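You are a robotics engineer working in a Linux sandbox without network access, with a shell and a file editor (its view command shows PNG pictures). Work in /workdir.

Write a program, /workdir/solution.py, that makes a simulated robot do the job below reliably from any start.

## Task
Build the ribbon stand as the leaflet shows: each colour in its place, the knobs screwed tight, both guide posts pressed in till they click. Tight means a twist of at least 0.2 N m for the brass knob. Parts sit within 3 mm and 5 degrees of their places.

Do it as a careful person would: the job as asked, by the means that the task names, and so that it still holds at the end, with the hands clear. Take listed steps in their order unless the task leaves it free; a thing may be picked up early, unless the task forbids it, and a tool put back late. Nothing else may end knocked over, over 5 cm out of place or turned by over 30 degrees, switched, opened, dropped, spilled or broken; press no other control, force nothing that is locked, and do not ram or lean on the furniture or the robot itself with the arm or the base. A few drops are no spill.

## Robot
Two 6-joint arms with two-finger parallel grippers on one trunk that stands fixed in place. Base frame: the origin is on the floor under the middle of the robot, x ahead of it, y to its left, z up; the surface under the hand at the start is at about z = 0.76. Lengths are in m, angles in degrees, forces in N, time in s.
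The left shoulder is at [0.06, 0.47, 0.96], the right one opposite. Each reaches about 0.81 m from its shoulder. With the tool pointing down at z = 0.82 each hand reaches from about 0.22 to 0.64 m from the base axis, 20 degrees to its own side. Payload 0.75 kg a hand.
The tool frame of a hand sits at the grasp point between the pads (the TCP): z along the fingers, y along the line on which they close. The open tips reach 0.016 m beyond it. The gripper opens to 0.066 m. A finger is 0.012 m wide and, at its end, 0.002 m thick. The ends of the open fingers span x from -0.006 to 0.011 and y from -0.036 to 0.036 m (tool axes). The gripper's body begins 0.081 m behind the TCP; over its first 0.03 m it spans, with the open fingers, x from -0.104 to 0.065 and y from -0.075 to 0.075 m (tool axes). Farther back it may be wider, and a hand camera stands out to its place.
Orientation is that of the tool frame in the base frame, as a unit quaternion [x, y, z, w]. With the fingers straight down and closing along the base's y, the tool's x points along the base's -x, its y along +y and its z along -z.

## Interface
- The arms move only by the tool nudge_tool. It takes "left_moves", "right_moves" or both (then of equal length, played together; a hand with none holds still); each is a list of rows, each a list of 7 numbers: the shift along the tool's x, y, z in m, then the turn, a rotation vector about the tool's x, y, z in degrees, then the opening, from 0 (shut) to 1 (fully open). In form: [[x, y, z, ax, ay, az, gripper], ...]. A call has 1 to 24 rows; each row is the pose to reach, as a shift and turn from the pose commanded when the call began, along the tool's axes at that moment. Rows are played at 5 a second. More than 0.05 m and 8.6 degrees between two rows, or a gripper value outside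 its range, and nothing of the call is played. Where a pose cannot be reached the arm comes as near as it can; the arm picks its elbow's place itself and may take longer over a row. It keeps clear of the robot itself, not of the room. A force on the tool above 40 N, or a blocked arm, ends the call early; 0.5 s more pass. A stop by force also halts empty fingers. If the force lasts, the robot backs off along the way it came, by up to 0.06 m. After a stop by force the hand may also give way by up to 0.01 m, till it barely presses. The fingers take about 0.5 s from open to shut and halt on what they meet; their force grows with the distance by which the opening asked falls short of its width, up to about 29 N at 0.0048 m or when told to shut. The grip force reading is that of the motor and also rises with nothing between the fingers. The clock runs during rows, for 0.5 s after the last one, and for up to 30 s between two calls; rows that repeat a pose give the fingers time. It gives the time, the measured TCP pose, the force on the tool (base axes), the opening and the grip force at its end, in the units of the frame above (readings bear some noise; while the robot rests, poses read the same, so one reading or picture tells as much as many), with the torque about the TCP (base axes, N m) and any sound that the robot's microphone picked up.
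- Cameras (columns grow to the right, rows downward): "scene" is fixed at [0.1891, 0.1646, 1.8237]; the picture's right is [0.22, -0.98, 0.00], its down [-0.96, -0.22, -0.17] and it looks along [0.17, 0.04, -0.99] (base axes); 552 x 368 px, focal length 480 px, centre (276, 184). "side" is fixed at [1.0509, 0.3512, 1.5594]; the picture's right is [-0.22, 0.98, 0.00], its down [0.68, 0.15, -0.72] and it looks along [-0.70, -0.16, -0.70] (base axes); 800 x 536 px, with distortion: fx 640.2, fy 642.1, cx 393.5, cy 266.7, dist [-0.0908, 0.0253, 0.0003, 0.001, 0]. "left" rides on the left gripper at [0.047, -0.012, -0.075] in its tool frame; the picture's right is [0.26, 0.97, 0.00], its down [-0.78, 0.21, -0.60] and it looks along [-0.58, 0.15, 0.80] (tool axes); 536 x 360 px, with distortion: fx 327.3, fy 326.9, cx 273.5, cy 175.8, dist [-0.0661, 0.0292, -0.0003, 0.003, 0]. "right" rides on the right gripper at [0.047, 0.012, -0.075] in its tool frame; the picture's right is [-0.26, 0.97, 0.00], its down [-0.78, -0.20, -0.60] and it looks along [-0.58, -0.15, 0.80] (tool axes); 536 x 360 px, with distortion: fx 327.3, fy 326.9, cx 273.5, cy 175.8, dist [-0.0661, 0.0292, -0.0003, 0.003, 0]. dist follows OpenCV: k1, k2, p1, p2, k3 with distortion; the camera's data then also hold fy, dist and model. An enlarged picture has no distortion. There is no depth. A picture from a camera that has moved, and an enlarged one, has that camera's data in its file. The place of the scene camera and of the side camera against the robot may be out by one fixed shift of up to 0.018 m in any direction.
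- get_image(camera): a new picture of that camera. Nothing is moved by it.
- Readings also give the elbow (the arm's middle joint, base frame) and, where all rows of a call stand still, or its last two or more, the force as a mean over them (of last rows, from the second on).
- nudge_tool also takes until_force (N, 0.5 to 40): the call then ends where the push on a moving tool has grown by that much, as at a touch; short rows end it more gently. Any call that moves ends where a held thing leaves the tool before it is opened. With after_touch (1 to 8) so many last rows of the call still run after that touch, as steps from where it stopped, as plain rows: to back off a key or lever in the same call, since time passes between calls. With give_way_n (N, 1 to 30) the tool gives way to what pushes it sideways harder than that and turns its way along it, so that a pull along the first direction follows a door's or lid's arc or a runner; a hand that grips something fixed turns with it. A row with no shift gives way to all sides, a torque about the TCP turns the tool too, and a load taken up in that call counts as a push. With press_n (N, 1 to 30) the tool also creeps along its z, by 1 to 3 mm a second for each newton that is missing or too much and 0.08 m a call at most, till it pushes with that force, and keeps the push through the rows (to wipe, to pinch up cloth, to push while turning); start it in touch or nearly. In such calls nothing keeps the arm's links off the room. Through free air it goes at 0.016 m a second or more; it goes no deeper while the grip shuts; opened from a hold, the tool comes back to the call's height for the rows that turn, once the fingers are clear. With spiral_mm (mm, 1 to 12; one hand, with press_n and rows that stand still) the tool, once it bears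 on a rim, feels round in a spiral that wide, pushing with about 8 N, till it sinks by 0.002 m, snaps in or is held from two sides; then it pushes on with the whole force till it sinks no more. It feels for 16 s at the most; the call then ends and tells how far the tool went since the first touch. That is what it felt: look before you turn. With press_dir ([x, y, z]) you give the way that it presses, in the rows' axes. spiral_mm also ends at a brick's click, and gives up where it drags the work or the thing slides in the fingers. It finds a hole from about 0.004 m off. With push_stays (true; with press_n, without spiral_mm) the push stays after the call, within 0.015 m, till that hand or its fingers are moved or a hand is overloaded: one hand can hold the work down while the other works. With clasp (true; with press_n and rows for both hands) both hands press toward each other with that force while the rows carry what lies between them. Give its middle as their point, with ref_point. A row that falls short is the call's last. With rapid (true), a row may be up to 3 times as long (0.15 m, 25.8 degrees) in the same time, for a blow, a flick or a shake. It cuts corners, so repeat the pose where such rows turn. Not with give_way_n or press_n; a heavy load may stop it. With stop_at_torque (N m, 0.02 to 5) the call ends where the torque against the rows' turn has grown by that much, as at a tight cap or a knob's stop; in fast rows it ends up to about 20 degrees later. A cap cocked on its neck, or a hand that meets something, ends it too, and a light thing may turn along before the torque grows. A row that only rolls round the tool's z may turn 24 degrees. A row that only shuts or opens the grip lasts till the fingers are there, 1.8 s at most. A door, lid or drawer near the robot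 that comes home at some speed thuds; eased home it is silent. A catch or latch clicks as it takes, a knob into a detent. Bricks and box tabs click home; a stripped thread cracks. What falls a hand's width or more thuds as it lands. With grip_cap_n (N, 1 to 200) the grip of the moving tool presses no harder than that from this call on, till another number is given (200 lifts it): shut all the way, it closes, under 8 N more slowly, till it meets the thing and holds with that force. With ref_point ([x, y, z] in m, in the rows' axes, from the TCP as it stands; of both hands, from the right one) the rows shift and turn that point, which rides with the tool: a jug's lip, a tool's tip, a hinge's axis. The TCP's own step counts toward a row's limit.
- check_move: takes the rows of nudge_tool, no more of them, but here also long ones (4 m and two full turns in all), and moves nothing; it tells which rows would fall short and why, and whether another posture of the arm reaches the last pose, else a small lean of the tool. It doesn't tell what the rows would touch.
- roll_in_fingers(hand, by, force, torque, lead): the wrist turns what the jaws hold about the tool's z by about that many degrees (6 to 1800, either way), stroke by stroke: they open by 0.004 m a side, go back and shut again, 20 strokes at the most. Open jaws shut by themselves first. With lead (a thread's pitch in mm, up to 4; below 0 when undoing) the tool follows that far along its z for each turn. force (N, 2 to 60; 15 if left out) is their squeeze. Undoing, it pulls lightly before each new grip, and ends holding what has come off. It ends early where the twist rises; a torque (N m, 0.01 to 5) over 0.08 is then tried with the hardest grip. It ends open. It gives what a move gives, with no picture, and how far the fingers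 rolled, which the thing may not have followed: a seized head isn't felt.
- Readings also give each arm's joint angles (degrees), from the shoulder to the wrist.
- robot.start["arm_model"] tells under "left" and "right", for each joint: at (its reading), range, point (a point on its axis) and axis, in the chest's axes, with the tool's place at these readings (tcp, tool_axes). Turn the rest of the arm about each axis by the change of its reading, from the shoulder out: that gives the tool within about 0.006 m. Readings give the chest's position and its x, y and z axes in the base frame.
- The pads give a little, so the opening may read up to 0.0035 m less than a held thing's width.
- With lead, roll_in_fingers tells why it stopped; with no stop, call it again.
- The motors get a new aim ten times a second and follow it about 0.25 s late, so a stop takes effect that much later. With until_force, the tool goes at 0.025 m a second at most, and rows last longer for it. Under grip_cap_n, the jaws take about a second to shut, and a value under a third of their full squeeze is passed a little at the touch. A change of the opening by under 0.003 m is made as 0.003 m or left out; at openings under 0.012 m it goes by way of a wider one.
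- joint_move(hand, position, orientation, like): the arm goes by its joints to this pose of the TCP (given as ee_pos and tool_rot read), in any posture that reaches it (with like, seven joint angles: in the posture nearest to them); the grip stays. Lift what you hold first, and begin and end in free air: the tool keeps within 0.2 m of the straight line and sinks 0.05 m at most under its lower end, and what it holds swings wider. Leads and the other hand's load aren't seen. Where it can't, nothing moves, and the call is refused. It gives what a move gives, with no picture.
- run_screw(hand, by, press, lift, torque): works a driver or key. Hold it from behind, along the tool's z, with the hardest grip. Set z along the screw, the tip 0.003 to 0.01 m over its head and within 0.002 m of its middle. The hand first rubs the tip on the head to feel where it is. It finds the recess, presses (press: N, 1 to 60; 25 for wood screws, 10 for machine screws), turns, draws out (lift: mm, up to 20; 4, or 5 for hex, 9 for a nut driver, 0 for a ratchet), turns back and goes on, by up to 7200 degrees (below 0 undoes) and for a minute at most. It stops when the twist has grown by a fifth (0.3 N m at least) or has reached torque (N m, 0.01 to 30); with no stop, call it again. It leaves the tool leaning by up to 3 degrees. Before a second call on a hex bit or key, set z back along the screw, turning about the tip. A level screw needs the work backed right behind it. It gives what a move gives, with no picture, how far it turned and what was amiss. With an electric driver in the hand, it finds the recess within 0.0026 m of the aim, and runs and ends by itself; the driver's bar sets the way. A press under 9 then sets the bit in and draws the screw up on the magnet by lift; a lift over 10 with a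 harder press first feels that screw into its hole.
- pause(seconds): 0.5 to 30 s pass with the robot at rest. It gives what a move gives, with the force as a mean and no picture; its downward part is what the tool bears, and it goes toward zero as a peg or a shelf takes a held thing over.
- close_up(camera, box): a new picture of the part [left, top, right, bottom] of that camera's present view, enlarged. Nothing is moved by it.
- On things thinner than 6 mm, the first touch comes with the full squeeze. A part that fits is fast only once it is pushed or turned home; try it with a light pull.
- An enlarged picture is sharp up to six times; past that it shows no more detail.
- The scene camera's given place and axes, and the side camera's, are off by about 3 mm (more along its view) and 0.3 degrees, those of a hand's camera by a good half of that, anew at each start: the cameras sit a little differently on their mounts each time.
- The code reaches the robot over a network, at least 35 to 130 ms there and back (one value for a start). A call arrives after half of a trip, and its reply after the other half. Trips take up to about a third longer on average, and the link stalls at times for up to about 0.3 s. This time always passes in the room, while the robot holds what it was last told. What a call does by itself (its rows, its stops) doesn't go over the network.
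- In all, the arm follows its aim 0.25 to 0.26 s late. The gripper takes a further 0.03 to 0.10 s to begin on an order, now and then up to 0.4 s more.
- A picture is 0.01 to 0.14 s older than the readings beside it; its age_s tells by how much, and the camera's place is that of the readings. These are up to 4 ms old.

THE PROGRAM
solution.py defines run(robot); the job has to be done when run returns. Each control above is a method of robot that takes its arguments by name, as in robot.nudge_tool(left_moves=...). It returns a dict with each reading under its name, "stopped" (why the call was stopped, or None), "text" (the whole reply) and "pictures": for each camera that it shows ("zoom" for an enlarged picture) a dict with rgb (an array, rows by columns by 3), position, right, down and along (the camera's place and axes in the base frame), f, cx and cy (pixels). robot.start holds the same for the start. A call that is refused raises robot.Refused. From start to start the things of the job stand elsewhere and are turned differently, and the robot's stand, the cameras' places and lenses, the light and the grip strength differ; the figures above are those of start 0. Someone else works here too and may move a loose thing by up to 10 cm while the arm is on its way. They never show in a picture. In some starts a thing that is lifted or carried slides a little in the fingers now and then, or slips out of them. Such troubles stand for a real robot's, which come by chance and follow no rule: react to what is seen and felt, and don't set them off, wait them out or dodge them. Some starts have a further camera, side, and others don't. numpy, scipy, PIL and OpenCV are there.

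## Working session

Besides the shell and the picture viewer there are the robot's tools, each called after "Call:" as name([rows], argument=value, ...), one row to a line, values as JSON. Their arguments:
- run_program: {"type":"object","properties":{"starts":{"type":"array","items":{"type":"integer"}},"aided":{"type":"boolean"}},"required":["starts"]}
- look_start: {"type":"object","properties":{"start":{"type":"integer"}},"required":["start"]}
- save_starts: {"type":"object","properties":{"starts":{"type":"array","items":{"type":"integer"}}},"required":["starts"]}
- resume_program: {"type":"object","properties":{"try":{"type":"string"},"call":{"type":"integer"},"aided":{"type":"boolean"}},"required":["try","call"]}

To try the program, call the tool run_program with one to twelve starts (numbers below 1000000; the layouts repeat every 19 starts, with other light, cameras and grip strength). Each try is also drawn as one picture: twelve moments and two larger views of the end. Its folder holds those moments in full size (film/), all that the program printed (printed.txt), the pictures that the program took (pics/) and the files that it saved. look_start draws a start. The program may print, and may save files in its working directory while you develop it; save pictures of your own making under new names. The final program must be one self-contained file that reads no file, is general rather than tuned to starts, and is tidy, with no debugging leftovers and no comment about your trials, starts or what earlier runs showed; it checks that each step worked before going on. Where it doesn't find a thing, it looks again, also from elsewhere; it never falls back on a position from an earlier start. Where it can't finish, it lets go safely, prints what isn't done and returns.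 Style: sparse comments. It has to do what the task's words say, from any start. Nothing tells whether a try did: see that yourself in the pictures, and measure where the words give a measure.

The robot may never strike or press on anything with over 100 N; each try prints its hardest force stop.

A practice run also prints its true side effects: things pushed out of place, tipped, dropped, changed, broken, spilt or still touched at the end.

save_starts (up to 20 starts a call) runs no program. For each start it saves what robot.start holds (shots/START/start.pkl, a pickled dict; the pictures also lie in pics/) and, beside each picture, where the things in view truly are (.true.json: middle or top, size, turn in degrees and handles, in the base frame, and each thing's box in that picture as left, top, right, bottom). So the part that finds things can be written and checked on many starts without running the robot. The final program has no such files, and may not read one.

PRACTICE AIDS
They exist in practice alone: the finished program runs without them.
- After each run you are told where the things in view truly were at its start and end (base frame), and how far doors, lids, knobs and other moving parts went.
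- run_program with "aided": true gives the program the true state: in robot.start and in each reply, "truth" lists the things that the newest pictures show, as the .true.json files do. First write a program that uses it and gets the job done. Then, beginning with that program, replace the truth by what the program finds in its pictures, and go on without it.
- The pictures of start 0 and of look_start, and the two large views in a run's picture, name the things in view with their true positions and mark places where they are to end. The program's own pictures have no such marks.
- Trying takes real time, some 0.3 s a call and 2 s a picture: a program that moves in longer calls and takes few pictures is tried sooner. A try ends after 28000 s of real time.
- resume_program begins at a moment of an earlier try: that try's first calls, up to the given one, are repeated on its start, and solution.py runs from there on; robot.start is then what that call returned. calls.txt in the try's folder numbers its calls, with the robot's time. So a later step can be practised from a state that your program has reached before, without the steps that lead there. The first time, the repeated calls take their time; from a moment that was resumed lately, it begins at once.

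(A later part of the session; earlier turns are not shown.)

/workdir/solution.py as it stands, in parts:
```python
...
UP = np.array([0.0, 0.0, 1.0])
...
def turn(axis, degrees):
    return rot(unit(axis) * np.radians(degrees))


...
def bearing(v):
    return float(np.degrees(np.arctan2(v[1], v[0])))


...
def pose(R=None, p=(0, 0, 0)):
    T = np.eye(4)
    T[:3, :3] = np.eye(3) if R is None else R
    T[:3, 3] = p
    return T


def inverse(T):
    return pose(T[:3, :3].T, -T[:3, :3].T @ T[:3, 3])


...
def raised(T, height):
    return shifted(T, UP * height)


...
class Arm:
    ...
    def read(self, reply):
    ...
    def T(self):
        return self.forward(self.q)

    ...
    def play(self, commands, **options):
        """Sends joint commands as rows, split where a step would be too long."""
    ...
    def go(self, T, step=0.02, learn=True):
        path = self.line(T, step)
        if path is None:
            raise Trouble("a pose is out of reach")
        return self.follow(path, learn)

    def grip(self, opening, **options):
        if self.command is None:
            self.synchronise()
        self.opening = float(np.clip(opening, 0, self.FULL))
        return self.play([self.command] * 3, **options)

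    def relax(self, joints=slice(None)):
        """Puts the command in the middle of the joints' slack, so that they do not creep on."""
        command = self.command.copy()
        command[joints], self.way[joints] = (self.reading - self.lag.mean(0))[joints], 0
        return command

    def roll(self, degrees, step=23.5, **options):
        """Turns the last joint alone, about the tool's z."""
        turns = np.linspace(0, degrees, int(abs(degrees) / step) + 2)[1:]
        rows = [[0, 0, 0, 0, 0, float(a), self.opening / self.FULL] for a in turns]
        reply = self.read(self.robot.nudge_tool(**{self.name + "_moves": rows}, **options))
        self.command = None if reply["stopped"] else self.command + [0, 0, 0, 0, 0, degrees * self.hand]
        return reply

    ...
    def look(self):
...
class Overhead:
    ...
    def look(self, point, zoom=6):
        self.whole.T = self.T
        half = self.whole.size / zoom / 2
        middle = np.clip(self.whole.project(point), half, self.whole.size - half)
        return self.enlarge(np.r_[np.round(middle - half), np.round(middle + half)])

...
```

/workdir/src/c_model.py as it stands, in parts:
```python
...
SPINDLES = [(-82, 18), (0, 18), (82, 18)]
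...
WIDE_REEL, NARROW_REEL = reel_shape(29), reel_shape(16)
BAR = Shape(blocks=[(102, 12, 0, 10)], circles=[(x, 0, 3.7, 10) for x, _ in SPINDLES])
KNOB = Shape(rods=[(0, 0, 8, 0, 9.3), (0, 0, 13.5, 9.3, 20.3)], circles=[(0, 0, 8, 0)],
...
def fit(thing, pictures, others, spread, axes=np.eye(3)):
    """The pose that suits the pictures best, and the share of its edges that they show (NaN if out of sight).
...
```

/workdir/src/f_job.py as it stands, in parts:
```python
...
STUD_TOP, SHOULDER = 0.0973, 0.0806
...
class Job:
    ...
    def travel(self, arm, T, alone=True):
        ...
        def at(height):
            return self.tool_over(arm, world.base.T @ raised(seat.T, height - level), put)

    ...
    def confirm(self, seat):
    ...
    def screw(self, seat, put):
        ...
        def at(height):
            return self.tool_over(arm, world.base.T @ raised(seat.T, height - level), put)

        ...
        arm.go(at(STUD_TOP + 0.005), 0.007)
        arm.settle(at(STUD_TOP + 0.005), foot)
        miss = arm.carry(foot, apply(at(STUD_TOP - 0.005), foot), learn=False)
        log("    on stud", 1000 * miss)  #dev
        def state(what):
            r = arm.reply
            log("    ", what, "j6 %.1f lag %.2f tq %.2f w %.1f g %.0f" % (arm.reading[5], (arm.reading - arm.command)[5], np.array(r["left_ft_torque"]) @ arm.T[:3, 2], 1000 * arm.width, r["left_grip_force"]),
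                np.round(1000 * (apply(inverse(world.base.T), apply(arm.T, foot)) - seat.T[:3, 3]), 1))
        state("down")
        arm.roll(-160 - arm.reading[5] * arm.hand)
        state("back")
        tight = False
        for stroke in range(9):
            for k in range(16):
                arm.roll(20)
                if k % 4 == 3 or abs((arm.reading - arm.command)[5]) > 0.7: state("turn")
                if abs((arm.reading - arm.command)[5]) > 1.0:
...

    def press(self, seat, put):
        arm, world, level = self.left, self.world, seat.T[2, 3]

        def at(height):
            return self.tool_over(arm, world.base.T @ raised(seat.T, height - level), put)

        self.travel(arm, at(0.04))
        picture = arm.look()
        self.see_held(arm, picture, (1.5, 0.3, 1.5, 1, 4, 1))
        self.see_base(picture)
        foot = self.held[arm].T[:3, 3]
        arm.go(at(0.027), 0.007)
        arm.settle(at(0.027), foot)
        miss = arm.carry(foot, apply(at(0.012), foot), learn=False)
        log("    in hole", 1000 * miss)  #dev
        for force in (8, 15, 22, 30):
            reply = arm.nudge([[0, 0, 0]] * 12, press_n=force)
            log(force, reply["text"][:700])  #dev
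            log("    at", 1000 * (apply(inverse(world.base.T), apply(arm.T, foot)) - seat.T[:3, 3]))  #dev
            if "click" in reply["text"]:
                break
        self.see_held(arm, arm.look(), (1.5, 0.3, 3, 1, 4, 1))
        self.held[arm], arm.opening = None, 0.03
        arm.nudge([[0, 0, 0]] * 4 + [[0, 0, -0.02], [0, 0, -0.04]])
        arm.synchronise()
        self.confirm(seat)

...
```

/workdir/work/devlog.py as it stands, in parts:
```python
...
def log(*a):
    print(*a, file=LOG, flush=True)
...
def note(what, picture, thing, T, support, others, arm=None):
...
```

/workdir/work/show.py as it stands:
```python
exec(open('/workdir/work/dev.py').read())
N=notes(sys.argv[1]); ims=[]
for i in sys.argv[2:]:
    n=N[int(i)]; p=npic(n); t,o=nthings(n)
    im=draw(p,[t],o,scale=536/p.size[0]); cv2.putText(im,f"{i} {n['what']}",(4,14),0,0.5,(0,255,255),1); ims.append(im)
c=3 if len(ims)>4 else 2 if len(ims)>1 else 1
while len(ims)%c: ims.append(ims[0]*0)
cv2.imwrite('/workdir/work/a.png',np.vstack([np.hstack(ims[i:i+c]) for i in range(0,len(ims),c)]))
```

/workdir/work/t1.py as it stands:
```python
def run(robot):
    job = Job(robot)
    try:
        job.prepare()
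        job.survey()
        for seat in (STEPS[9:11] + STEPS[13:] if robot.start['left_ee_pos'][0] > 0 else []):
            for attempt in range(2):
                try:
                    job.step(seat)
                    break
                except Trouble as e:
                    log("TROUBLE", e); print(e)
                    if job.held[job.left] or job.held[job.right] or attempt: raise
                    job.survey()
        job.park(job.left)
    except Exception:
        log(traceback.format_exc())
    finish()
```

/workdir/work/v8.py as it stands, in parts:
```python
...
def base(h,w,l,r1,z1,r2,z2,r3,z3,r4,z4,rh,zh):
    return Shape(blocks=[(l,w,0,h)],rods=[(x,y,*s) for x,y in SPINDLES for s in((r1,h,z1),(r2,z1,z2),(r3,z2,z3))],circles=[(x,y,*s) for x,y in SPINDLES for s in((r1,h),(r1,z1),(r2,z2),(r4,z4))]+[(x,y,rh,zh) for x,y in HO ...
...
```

Call:
run_program(starts=[1902])

```text
start 1902: the program ran to its end; ended at 275 s after 162 calls; force stops 0; side effects: none; picture: runs/016_start1902/film.png
truly, at the start (base frame, m): ribbon stand base middle [0.405, 0.278, 0.808], turned 172.0 degrees; spacer ring middle [0.395, 0.618, 0.773], turned 71.0 degrees; wide red reel middle [0.318, 0.608, 0.782], turned -90.0 degrees; narrow white reel middle [0.507, 0.086, 0.776], turned 35.0 degrees; spacer ring middle [0.39, 0.8, 0.765], turned 166.0 degrees; wide yellow reel middle [0.271, 0.741, 0.781], turned -125.0 degrees; narrow purple reel middle [0.341, -0.076, 0.775], turned -144.0 degrees; spacer ring middle [0.401, 0.476, 0.773], turned 47.0 degrees; wide green reel middle [0.362, 0.687, 0.782], turned -90.0 degrees; narrow blue reel middle [0.4, 0.094, 0.776], turned -90.0 degrees; top bar middle [0.448, 0.608, 0.781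], turned -90.0 degrees; brass knob middle [0.286, 0.038, 0.778], turned 148.0 degrees; brass knob middle [0.317, 0.111, 0.778], turned 28.0 degrees; brass knob middle [0.339, 0.058, 0.778], turned -135.0 degrees; guide post middle [0.435, -0.01, 0.776], turned 66.0 degrees; guide post middle [0.473, -0.117, 0.768], turned 97.0 degrees
truly, at the end (base frame, m): ribbon stand base middle [0.405, 0.278, 0.808], turned 172.0 degrees; spacer ring middle [0.395, 0.618, 0.773], turned 71.0 degrees; wide red reel middle [0.318, 0.608, 0.782], turned -90.0 degrees; narrow white reel middle [0.507, 0.086, 0.776], turned 35.0 degrees; spacer ring middle [0.39, 0.8, 0.765], turned 166.0 degrees; wide yellow reel middle [0.271, 0.741, 0.781], turned -125.0 degrees; narrow purple reel middle [0.341, -0.076, 0.775], turned -144.0 degrees; spacer ring middle [0.401, 0.476, 0.773], turned 47.0 degrees; wide green reel middle [0.362, 0.687, 0.782], turned -90.0 degrees; narrow blue reel middle [0.4, 0.094, 0.776], turned -90.0 degrees; top bar middle [0.402, 0.26, 0.845], turned 172.0 degrees; brass knob middle [0.286, 0.038, 0.778], turned 148.0 degrees; brass knob middle [0.456, 0.234, 0.792], turned 64.0 degrees; brass knob middle [0.339, 0.058, 0.778], turned -135.0 degrees; guide post middle [0.433, -0.009, 0.776], turned 153.0 degrees; guide post middle [0.473, -0.117, 0.768], turned 97.0 degrees
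the left arm was stopped: stopped in row 12 (left hand): the held thing left the tool; the commanded pose is now the measured one
```

```bash
cd /workdir && grep -vE "found|calib" runs/016_start1902/log.txt | sed 's/  */ /g' | awk '/STEP knob/{f=1} f' | cut -c1-220 | head -20; grep settle runs/016_start1902/log.txt | head -20
```

```text
STEP knob 252.8
 plan 0 0.0
 #9 fit knob 0.84 [-1. 0.4 1.7] [0.7 0.5 0.8] 
 #10 fit blue reel 0.88 [-0.2 0.2 1.8] [ 0.2 -0. -0. ] 
 #11 fit knob nan [0. 0. 0.] [0. 0. 0.] 
 #12 fit knob 0.58 [0.2 0.7 0.3] [1.1 0.1 0.9] 
 #13 fit knob 0.77 [-0.2 0.5 1. ] [ 0.8 0.4 -0.2] 
 settle [-0.55 0.93 0. ] -0.0
 settle [ 0.32 -0.44 0.17] 0.01
 down [ 0.84 -0.84 0.34]
 settle [-0.84 0.84 -0.34] -0.0
 settle [ 0.49 -0.76 -0. ] -0.02
 settle [-0.94 0.83 -0.24] 0.0
 settle [ 0.42 0.85 -0.27] -0.11
 settle [-0.2 -0.04 0.02] -0.22
 gripped 0.0264 32.7
 #14 held knob 0.84 [-0.1 0.2 1.2] [ 0.1 1. -1.2] G [-0. 0.2 21.1] [-0.01 0. -1. ] w 26.4
 HEARD left 275.4 {} stopped in row 12 (left hand): the held thing left the tool; the commanded pose is now the measured one []
TROUBLE the left arm was stopped: stopped in row 12 (left hand): the held thing left the tool; the commanded pose is now the measured one
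Traceback (most recent call last):
```

Call:
run_program(starts=[1921,1935])

```text
start 1921: the program ran to its end; ended at 305 s after 189 calls; force stops 0; side effects: none; picture: runs/017_start1921/film.png
truly, at the start (base frame, m): ribbon stand base middle [0.405, 0.278, 0.808], turned 172.0 degrees; spacer ring middle [0.395, 0.618, 0.773], turned 71.0 degrees; wide red reel middle [0.318, 0.608, 0.782], turned -90.0 degrees; narrow white reel middle [0.507, 0.086, 0.776], turned 35.0 degrees; spacer ring middle [0.39, 0.8, 0.765], turned 166.0 degrees; wide yellow reel middle [0.271, 0.741, 0.781], turned -125.0 degrees; narrow purple reel middle [0.341, -0.076, 0.775], turned -144.0 degrees; spacer ring middle [0.401, 0.476, 0.773], turned 47.0 degrees; wide green reel middle [0.362, 0.687, 0.782], turned -90.0 degrees; narrow blue reel middle [0.4, 0.094, 0.776], turned -90.0 degrees; top bar middle [0.448, 0.608, 0.781], turned -90.0 degrees; brass knob middle [0.286, 0.038, 0.778], turned 148.0 degrees; brass knob middle [0.317, 0.111, 0.778], turned 28.0 degrees; brass knob middle [0.339, 0.058, 0.778], turned -135.0 degrees; guide post middle [0.435, -0.01, 0.776], turned 66.0 degrees; guide post middle [0.473, -0.117, 0.768], turned 97.0 degrees
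truly, at the end (base frame, m): ribbon stand base middle [0.408, 0.278, 0.808], turned 173.0 degrees; spacer ring middle [0.395, 0.618, 0.773], turned 71.0 degrees; wide red reel middle [0.318, 0.608, 0.782], turned -90.0 degrees; narrow white reel middle [0.507, 0.086, 0.776], turned 35.0 degrees; spacer ring middle [0.39, 0.8, 0.765], turned 166.0 degrees; wide yellow reel middle [0.271, 0.741, 0.781], turned -125.0 degrees; narrow purple reel middle [0.341, -0.076, 0.775], turned -144.0 degrees; spacer ring middle [0.401, 0.476, 0.773], turned 47.0 degrees; wide green reel middle [0.362, 0.687, 0.782], turned -90.0 degrees; narrow blue reel middle [0.4, 0.094, 0.776], turned -90.0 degrees; top bar middle [0.406, 0.261, 0.845], turned 173.0 degrees; brass knob middle [0.286, 0.038, 0.778], turned 148.0 degrees; brass knob middle [0.488, 0.251, 0.866], turned -62.0 degrees; brass knob middle [0.339, 0.058, 0.778], turned -136.0 degrees; guide post middle [0.435, -0.01, 0.776], turned 67.0 degrees; guide post middle [0.473, -0.117, 0.768], turned 97.0 degrees

start 1935: the program ran to its end; ended at 272 s after 151 calls; force stops 0; side effects: rs bar is still touched; picture: runs/017_start1935/film.png
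truly, at the start (base frame, m): ribbon stand base middle [0.407, 0.338, 0.808], turned -14.0 degrees; spacer ring middle [0.376, 0.789, 0.765], turned 81.0 degrees; wide red reel middle [0.32, 0.618, 0.782], turned -94.0 degrees; narrow white reel middle [0.481, 0.104, 0.776], turned -99.0 degrees; spacer ring middle [0.469, 0.755, 0.771], turned 123.0 degrees; wide yellow reel middle [0.269, 0.528, 0.781], turned -1.0 degrees; narrow purple reel middle [0.302, 0.138, 0.776], turned -57.0 degrees; spacer ring middle [0.386, 0.566, 0.773], turned 57.0 degrees; wide green reel middle [0.302, 0.755, 0.782], turned -162.0 degrees; narrow blue reel middle [0.402, 0.116, 0.776], turned -99.0 degrees; top bar middle [0.449, 0.609, 0.781], turned -94.0 degrees; brass knob middle [0.359, 0.009, 0.778], turned -127.0 degrees; brass knob middle [0.367, 0.056, 0.778], turned 162.0 degrees; brass knob middle [0.436, 0.022, 0.778], turned -24.0 degrees; guide post middle [0.462, -0.025, 0.776], turned 114.0 degrees; guide post middle [0.356, -0.053, 0.771], turned -116.0 degrees
truly, at the end (base frame, m): ribbon stand base middle [0.407, 0.338, 0.808], turned -14.0 degrees; spacer ring middle [0.376, 0.789, 0.765], turned 81.0 degrees; wide red reel middle [0.32, 0.618, 0.782], turned -94.0 degrees; narrow white reel middle [0.481, 0.104, 0.776], turned -99.0 degrees; spacer ring middle [0.47, 0.755, 0.771], turned 123.0 degrees; wide yellow reel middle [0.269, 0.528, 0.781], turned -1.0 degrees; narrow purple reel middle [0.302, 0.138, 0.776], turned -57.0 degrees; spacer ring middle [0.387, 0.566, 0.773], turned 57.0 degrees; wide green reel middle [0.302, 0.755, 0.782], turned -162.0 degrees; narrow blue reel middle [0.402, 0.116, 0.776], turned -99.0 degrees; top bar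 middle [0.451, 0.61, 0.781], turned -94.0 degrees; brass knob middle [0.359, 0.009, 0.778], turned -127.0 degrees; brass knob middle [0.367, 0.056, 0.778], turned 162.0 degrees; brass knob middle [0.436, 0.022, 0.778], turned -24.0 degrees; guide post middle [0.462, -0.025, 0.776], turned 114.0 degrees; guide post middle [0.356, -0.053, 0.771], turned -116.0 degrees
the fingers do not get down round the top bar
the fingers do not get down round the top bar
```

```bash
cd /workdir && grep -vE "found|calib" runs/017_start1921/log.txt | sed 's/  */ /g' | awk '/held knob/{f=1} f' | cut -c1-220 | head -60; grep -vE "found|calib" runs/017_start1935/log.txt | head -14;  grep "found top" runs/017_start1935/log.txt; python work/show.py 017_start1935 1 2
```

```text
 #14 held knob 0.92 [-0.6 -0.4 0.3] [ 0.1 0.8 -0.4] G [ 0.1 -0.5 20.3] [-0.02 0.01 -1. ] w 26.1
 #15 held knob 0.83 [ 0. -0.1 0.1] [-0.1 -0.1 -0.4] G [ 0.1 -0.5 20.3] [-0.02 0. -1. ] w 26.1
 #16 fit base 0.86 [-0.4 0.1 0.3] [ 0. -0.1 -0. ] 
 settle [1.29 0.52 1.43] -0.13
 settle [0.21 0.36 1.64] -0.26
 on stud [ 0.96 -0.55 2.81]
 down j6 22.7 lag 0.26 tq 0.00 w 26.1 g 33 [-1. 0.4 4.5]
 back j6 157.8 lag -1.92 tq 0.30 w 25.9 g 33 [-2.3 -2. 1.5]
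 turn j6 140.6 lag 0.82 tq -0.03 w 25.6 g 33 [-1.3 -0.7 1.3]
 turn j6 80.4 lag 0.64 tq -0.11 w 25.3 g 33 [2.2 0. 0.7]
 turn j6 60.7 lag 0.92 tq -0.13 w 25.2 g 33 [ 2.8 -1.1 0.7]
 turn j6 40.5 lag 0.76 tq -0.12 w 25.2 g 33 [ 2.6 -2.1 0.7]
 turn j6 20.8 lag 1.06 tq -0.07 w 25.1 g 32 [ 2. -4.1 0.5]
 tighten j6 17.7 lag 0.92 tq -0.11 w 25.1 g 33 [ 2. -4.4 0.4]
 tighten j6 14.4 lag 0.65 tq -0.11 w 25.1 g 33 [ 2. -4.6 0.3]
 tighten j6 11.3 lag 0.55 tq -0.06 w 25.1 g 33 [ 2. -4.9 0.3]
 tighten j6 8.2 lag 0.42 tq -0.04 w 25.1 g 33 [ 1.8 -5.1 0.3]
 tighten j6 5.3 lag 0.59 tq -0.08 w 25.1 g 33 [ 1.5 -5.4 0.3]
 tighten j6 2.2 lag 0.44 tq -0.04 w 25.1 g 33 [ 1.4 -5.6 0.2]
 tighten j6 -0.9 lag 0.37 tq -0.06 w 25.1 g 33 [ 1.5 -5.9 0.3]
 tighten j6 -3.8 lag 0.48 tq -0.05 w 25.1 g 33 [ 1.2 -6.2 0.2]
 open j6 -4.1 lag -0.11 tq 0.01 w 40.1 g 0 [ 1.3 -5.7 0.3]
Traceback (most recent call last):
 File "solution.py", line 1587, in run
 job.step(seat)
 ~~~~~~~~^^^^^^
 File "solution.py", line 1552, in step
 {KNOB: self.screw, POST: self.press}.get(seat.shape, self.thread)(seat, put)
 ~~~~~~~~~~~~~~~~~~~~~~~~~~~~~~~~~~~~~~~~~~~~~~~~~~~~~~~~~~~~~~~~~^^^^^^^^^^^
 File "solution.py", line 1519, in screw
 self.travel(arm, at(STUD_TOP + 0.012))
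 ~~^^^^^^^^^^^^^^^^^^
 File "solution.py", line 1474, in at
 return self.tool_over(arm, world.base.T @ raised(seat.T, height - level), put)
 ~~~~~~~~~~~~~~^^^^^^^^^^^^^^^^^^^^^^^^^^^^^^^^^^^^^^^^^^^^^^^^^^^^^^^^^
 File "solution.py", line 1258, in tool_over
 back = inverse(self.held[arm].T)
 ^^^^^^^^^^^^^^^^
AttributeError: 'NoneType' object has no attribute 'T'

  -0.12  -0.03  -0.01   0.02  -0.06  -0.06   1.7    5.34 -12.43   0.07  -0.02  -0.17  -0.6 ]
STEP top bar 200.4
  plan 0 0.0
  #0 fit base 0.58 [-1.4 -0.4  2.4] [0.1 0.3 0. ] 
  #1 fit top bar 0.49 [ 7.6 -0.2 -0.1] [ 0.7 -1.3  0.1] 
  #2 fit spacer ring 0.78 [-2.1  0.2  0.5] [ 0.3  0.7 -0. ] 
  #3 fit top bar 0.48 [ 0.5 -0.   0.3] [ 1.1  1.1 -0.1] 
    settle [-0.08 -1.58  0.  ] 0.07
    settle [-0.28 -0.44 -0.28] 0.87
    down [ 2.09  0.9  11.1 ]
    trimmed [ 2.9   1.27 10.89]
TROUBLE the fingers do not get down round the top bar
STEP top bar 239.5
  plan 0 0.0
  found top bar [(np.float64(0.53), [453.0, 609.0, 778.0])]
  found top bar [(np.float64(0.52), [453.0, 609.0, 779.0])]
```

View /workdir/work/a.png

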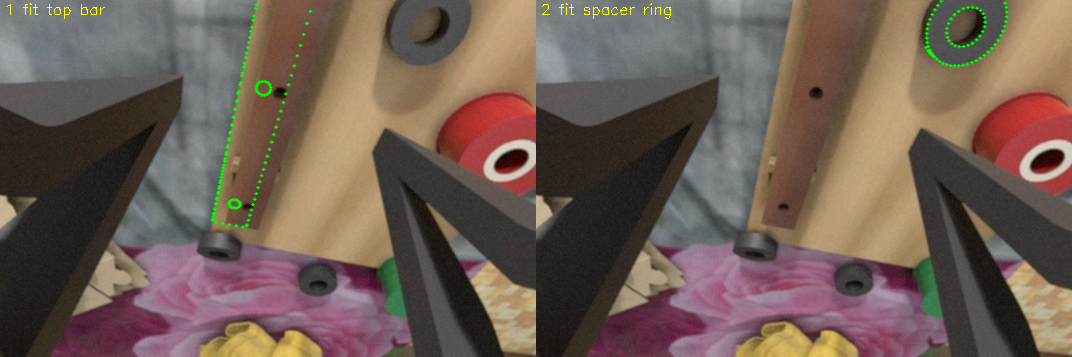

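```bash
cd /workdir && python - <<'E'
s=open('src/c_model.py').read()
s=s.replace("circles=[(x, 0, 3.7, 10) for x, _ in SPINDLES])","circles=[(x, 0, 3.7, 10) for x, _ in SPINDLES] * 3)")
open('src/c_model.py','w').write(s)
s=open('src/f_job.py').read()
old=s[s.index('        state("down")'):s.index('    def press(self')]
new='''        def see(what):
            picture = arm.look()
            state(what)
            part = seat.at(world.base.T @ raised(seat.T, 0.005))
            best = max((fit(part.at(part.T @ pose(turn(UP, a))), [picture], [], [2, 2, 2, 2, 2, 8]) for a in (0, 15, 30)), key=lambda r: r[1])
            note("knob", picture, part, *best, [], arm)
            L = inverse(world.base.T) @ best[0]
            log("      local", 1000 * (L[:3, 3] - seat.T[:3, 3]), L[:3, 2], "spin %.1f in hand %.1f" % (bearing(L[:3, 0]) % 45, bearing((inverse(arm.T) @ best[0])[:3, 0]) % 45))
        see("down")
        for stroke in range(3):
            for k in range(5):
                if arm.reading[5] * arm.hand > 120: break
                arm.roll(40)
                state("turn")
                see("rest")
            arm.play([arm.relax()])
            arm.grip(0.04)
            see("open")
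            arm.roll(-200)
            see("back")
            arm.grip(0)
            see("shut")
        arm.grip(0.04)
        keep = at(STUD_TOP + 0.012)
        self.held[arm] = None
        arm.go(raised(arm.T, 0.03))
        self.travel(arm, keep)
        self.confirm(seat)

'''
s=s.replace(old,new)
open('src/f_job.py','w').write(s)
E
cat src/*.py work/devlog.py work/t1.py > solution.py && python -c "import ast;ast.parse(open('solution.py').read())"
```

```text
(no output)
```

Call:
run_program(starts=[1921])

```text
start 1921: the program ran to its end; ended at 409 s after 277 calls; force stops 0; side effects: rs guide is still touched; picture: runs/018_start1921/film.png
truly, at the start (base frame, m): ribbon stand base middle [0.405, 0.278, 0.808], turned 172.0 degrees; spacer ring middle [0.395, 0.618, 0.773], turned 71.0 degrees; wide red reel middle [0.318, 0.608, 0.782], turned -90.0 degrees; narrow white reel middle [0.507, 0.086, 0.776], turned 35.0 degrees; spacer ring middle [0.39, 0.8, 0.765], turned 166.0 degrees; wide yellow reel middle [0.271, 0.741, 0.781], turned -125.0 degrees; narrow purple reel middle [0.341, -0.076, 0.775], turned -144.0 degrees; spacer ring middle [0.401, 0.476, 0.773], turned 47.0 degrees; wide green reel middle [0.362, 0.687, 0.782], turned -90.0 degrees; narrow blue reel middle [0.4, 0.094, 0.776], turned -90.0 degrees; top bar middle [0.448, 0.608, 0.781], turned -90.0 degrees; brass knob middle [0.286, 0.038, 0.778], turned 148.0 degrees; brass knob middle [0.317, 0.111, 0.778], turned 28.0 degrees; brass knob middle [0.339, 0.058, 0.778], turned -135.0 degrees; guide post middle [0.435, -0.01, 0.776], turned 66.0 degrees; guide post middle [0.473, -0.117, 0.768], turned 97.0 degrees
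truly, at the end (base frame, m): ribbon stand base middle [0.406, 0.278, 0.808], turned 172.0 degrees; spacer ring middle [0.395, 0.618, 0.773], turned 71.0 degrees; wide red reel middle [0.318, 0.608, 0.782], turned -90.0 degrees; narrow white reel middle [0.507, 0.086, 0.776], turned 35.0 degrees; spacer ring middle [0.39, 0.8, 0.765], turned 166.0 degrees; wide yellow reel middle [0.271, 0.741, 0.781], turned -125.0 degrees; narrow purple reel middle [0.341, -0.076, 0.775], turned -144.0 degrees; spacer ring middle [0.401, 0.476, 0.773], turned 47.0 degrees; wide green reel middle [0.361, 0.687, 0.782], turned -90.0 degrees; narrow blue reel middle [0.4, 0.094, 0.776], turned -90.0 degrees; top bar middle [0.403, 0.26, 0.845], turned 172.0 degrees; brass knob middle [0.286, 0.038, 0.778], turned 148.0 degrees; brass knob middle [0.484, 0.248, 0.865], turned -109.0 degrees; brass knob middle [0.339, 0.058, 0.778], turned -135.0 degrees; guide post middle [0.336, 0.012, 0.923], turned -63.0 degrees; guide post middle [0.473, -0.117, 0.768], turned 97.0 degrees
the guide post is not seen in the right hand
```

```bash
cd /workdir && grep -vE "found|calib|settle" runs/018_start1921/log.txt | sed 's/  */ /g' | awk '/on stud/{f=1} f' | sed -E 's/(#[0-9]+ knob [0-9.]+) \[[^]]*\] \[[^]]*\]/\1/; s/ w [0-9.]+$//' | tr '\n' ' ' | sed -E 's/ (turn|down|open|back|shut|STEP|TROUBLE|plan|Traceback)/\n\1/g; s/rest j6 [-0-9.]+ //g' | cut -c1-260 | head -42
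```

```text
 on stud [ 0.41 -0.51 2.95] 
down j6 23.1 lag 0.18 tq -0.02 w 26.1 g 33 [-0.5 0.4 4.5]  #17 knob 0.82 G [ 0.3 -0. 20.4] [-0.01 0. -1. ]  local [-0.3 0.3 4.56] [ 0. -0. 1.] spin 31.0 in hand 14.1 
turn j6 -16.7 lag 0.41 tq -0.02 w 26.1 g 33 [-0.5 0.5 4.4]  lag 0.28 tq -0.08 w 26.1 g 33 [-0.5 0.5 4.4]  #18 knob 0.86 G [ 0.4 -0.4 20. ] [-0.01 0.01 -1. ]  local [-0.12 0.51 4.85] [ 0. -0.01 1. ] spin 35.0 in hand 15.3 
turn j6 -56.2 lag 0.88 tq -0.07 w 26.1 g 33 [-0.4 0.5 4.2]  lag 0.47 tq -0.07 w 26.1 g 33 [-0.4 0.5 4.2]  #19 knob 0.92 G [ 0.4 -0.4 19.8] [-0. 0.02 -1. ]  local [-0.13 0.25 4.88] [-0. -0. 1.] spin 42.3 in hand 13.1 
turn j6 -96.5 lag 0.57 tq 0.02 w 26.1 g 33 [-0.4 0.4 4.1]  lag 0.29 tq -0.04 w 26.1 g 33 [-0.4 0.3 4.1]  #20 knob 0.74 G [ 0.3 -0.4 20. ] [-0.01 0.01 -1. ]  local [-0.32 0.05 4.53] [0.01 0.01 1. ] spin 2.0 in hand 13.4 
turn j6 -136.3 lag 0.72 tq -0.00 w 26.1 g 33 [-0.8 0.6 4.2]  lag 0.46 tq -0.04 w 26.1 g 33 [-0.8 0.6 4.1]  #21 knob 0.83 G [ 0.1 -0.4 20.3] [ 0. 0.01 -1. ]  local [-0.66 0.42 4.23] [0.01 0. 1. ] spin 9.0 in hand 11.6 
open j6 -136.7 lag 0.01 tq -0.02 w 40.1 g 0 [-1. -0. 4.6]  #22 knob 0.69 G [-0.2 -0.2 20.3] [-0. 0.01 -1. ]  local [-0.75 0.03 4.8 ] [0.01 0.01 1. ] spin 5.6 in hand 14.8 
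back j6 63.1 lag -0.15 tq -0.00 w 40.1 g 0 [-1.6 0.9 4.3]  #23 knob 0.79 G [ 0.7 0.9 20.8] [-0.02 -0.02 -1. ]  local [-0.45 0.47 3.93] [-0.01 0. 1. ] spin 8.2 in hand 32.1 
shut j6 63.1 lag -0.16 tq -0.06 w 26.0 g 33 [-1.5 0.6 4.2]  #24 knob 0.89 G [ 0.9 -0.1 20.5] [-0.02 -0.01 -1. ]  local [-0.79 1.05 4.11] [-0. -0.01 1. ] spin 5.5 in hand 34.8 
turn j6 24.3 lag 1.03 tq 0.02 w 26.0 g 33 [-1.3 0.8 4.2]  lag 0.78 tq -0.04 w 26.0 g 33 [-1.3 0.8 4.2]  #25 knob 0.85 G [ 1. 0.1 20.5] [-0.02 0. -1. ]  local [-0.38 0.57 4.18] [-0. -0.01 1. ] spin 12.8 in hand 33.5 
turn j6 -15.8 lag 0.89 tq -0.03 w 26.0 g 33 [-0.9 0.9 4.2]  lag 0.45 tq -0.05 w 26.0 g 33 [-0.9 0.7 4.2]  #26 knob 0.85 G [ 1.1 -0.4 20.2] [-0.02 0.01 -1. ]  local [0.01 0.36 4.42] [-0. 0. 1.] spin 16.5 in hand 34.5 
turn j6 -56.1 lag 0.58 tq -0.03 w 26.0 g 33 [-0.4 0.2 4.2]  lag 0.26 tq 0.01 w 26.0 g 33 [-0.4 0.2 4.2]  #27 knob 0.89 G [ 1. -0.5 20. ] [-0.01 0.01 -1. ]  local [ 0.13 -0.53 4.66] [-0. -0. 1.] spin 20.8 in hand 35.0 
turn j6 -95.7 lag 1.00 tq -0.03 w 26.0 g 33 [-0.2 0.2 4. ]  lag 0.66 tq -0.09 w 26.0 g 33 [-0.3 0.1 4. ]  #28 knob 0.76 G [ 0.9 -0.5 20.3] [ 0. 0.01 -1. ]  local [-0.35 -0.71 4.2 ] [-0. -0. 1.] spin 27.8 in hand 33.3 
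turn j6 -135.8 lag 0.88 tq -0.03 w 26.0 g 33 [-0.2 -0. 3.9]  lag 0.51 tq -0.11 w 26.0 g 33 [-0.3 -0.1 3.8]  #29 knob 0.85 G [ 0.8 -0.4 20.4] [-0. 0.01 -1. ]  local [-0.8 -0.62 3.85] [0.01 0. 1. ] spin 32.0 in hand 34.1 
open j6 -136.2 lag 0.11 tq -0.03 w 40.0 g 0 [-0.7 -0.7 4.2]  #30 knob 0.79 G [ 0.4 -0.2 20.4] [ 0. 0.01 -1. ]  local [-0.89 -0.82 4.24] [0.01 0.01 1. ] spin 32.4 in hand 33.6 
back j6 63.5 lag -0.22 tq 0.02 w 40.0 g 0 [-0.7 0.3 4.1]  #31 knob 0.72 G [ 0.3 0.3 20.5] [-0.03 -0.01 -1. ]  local [-0.35 0.09 4.04] [-0.01 -0.01 1. ] spin 32.2 in hand 8.5 
shut j6 63.3 lag -0.40 tq 0.01 w 26.1 g 33 [-0.7 0.3 4.1]  #32 knob 0.87 G [-0. 0.1 20.9] [-0.02 -0.01 -1. ]  local [-0.69 0.07 3.66] [-0.01 -0.01 1. ] spin 32.2 in hand 8.4 
turn j6 24.3 lag 0.59 tq -0.03 w 26.1 g 33 [-0.5 0.3 4.2]  lag 0.42 tq -0.05 w 26.1 g 33 [-0.5 0.3 4.1]  #33 knob 0.80 G [ 0.1 0.1 20.6] [-0.02 -0.01 -1. ]  local [-0.52 -0.02 3.92] [0. 0. 1.] spin 39.5 in hand 6.9 
turn j6 -15.8 lag 0.46 tq -0.03 w 26.1 g 33 [-0.4 0.3 4.1]  lag 0.18 tq -0.09 w 26.1 g 32 [-0.4 0.2 4.1]  #34 knob 0.86 G [ 0.2 -0.3 20.1] [-0.01 0.01 -1. ]  local [-0.29 0.32 4.4 ] [-0. -0.01 1. ] spin 42.6 in hand 8.7 
turn j6 -55.8 lag 0.52 tq -0.02 w 26.1 g 33 [-0.6 -0. 4.1]  lag 0.05 tq -0.07 w 26.1 g 33 [-0.5 -0.1 4.2]  #35 knob 0.94 G [ 0.1 -0.5 20.1] [-0.01 0.02 -1. ]  local [-0.23 -0.07 4.54] [-0. -0. 1.] spin 1.6 in hand 9.6 
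turn j6 -96.0 lag 0.34 tq -0.01 w 26.1 g 33 [-0.8 -0.4 4.1]  lag 0.13 tq -0.14 w 26.1 g 33 [-0.8 -0.4 4.1]  #36 knob 0.79 G [-0.1 -0.4 20.6] [-0. 0.01 -1. ]  local [-0.5 -0.28 3.94] [0.01 0. 1. ] spin 9.0 in hand 7.2 
turn j6 -135.4 lag 0.86 tq -0.07 w 26.1 g 33 [-1.1 -0.6 4. ]  lag 0.25 tq -0.09 w 26.1 g 33 [-1.1 -0.7 4.1]  #37 knob 0.78 G [-0.3 -0.4 20.8] [ 0.01 0.01 -1. ]  local [-0.64 -0.75 3.72] [ 0.01 -0. 1. ] spin 13.4 in hand 7.9 
open j6 -136.0 lag 0.18 tq -0.04 w 40.1 g 0 [-1.4 -1.4 4.3]  #38 knob 0.68 G [-0.2 -0.2 21.1] [-0. 0.01 -1. ]  local [-1.06 -1.25 3.64] [0.02 0.01 1. ] spin 12.7 in hand 8.6 
back j6 63.6 lag -0.28 tq 0.03 w 40.1 g 0 [-2.1 -0.6 4.5]  #39 knob 0.83 G [ 1.4 1. 21.1] [-0.03 -0.01 -1. ]  local [-0.41 -0.65 3.78] [-0.01 -0.01 1. ] spin 13.0 in hand 27.8 
shut j6 63.6 lag -0.27 tq 0.07 w 26.1 g 33 [-2.1 -0.9 4.3]  #40 knob 0.88 G [ 1.5 0. 21.1] [-0.02 -0.02 -1. ]  local [-0.92 -0.07 3.68] [-0.01 -0.01 1. ] spin 11.6 in hand 29.3  #41 fit base 0.88 [ 1. -0.2 0. ] [0.1 0. 0. ]   #42 fit knob 0.73 [0.5 0.4 2.7] [-
STEP guide post 359.1  handover -90 0.5 1.2  #43 fit guide post 0.79 [-2.1 2. -0.1] [-0.7 0.4 -0.2]   #44 fit blue reel 0.85 [-0.5 2.1 0.6] [ 0.9 0.7 -0. ]   #45 fit guide post 0.80 [-0.2 -0.1 0.7] [ 0.1 -0.1 -0.1]  
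down [-0.95 -1.83 -0.36]  gripped 0.0104 32.6  #46 held guide post 0.59 [-1.9 -0.3 -0.6] [-0. 0.4 -0.3] G [26.6 -0.5 8.5] [-1. 0.01 0.03]  #47 held guide post 0.85 [ 0. -0.2 -0. ] [ 0. -0.4 0. ] G [26.6 -0.7 8.7] [-1. 0.01 0.02]  #48 offered post nan [-0.1 -1.
TROUBLE the guide post is not seen in the right hand
Traceback (most recent call last):  File "solution.py", line 1583, in run  job.step(seat)  ~~~~~~~~^^^^^^  File "solution.py", line 1547, in step  put = self.fetch(seat)  File "solution.py", line 1420, in fetch  self.hand_over(thing)  ~~~~~~~~~~~~~~^^^^^^^  Fi
```

```bash
cd /workdir && python work/show.py 018_start1921 45 47 48 40; grep "#48" runs/018_start1921/log.txt
```

```text
  #48 offered post nan [-0.1 -1.   1.6] [-0.9 -0.3 -0.2] 
```

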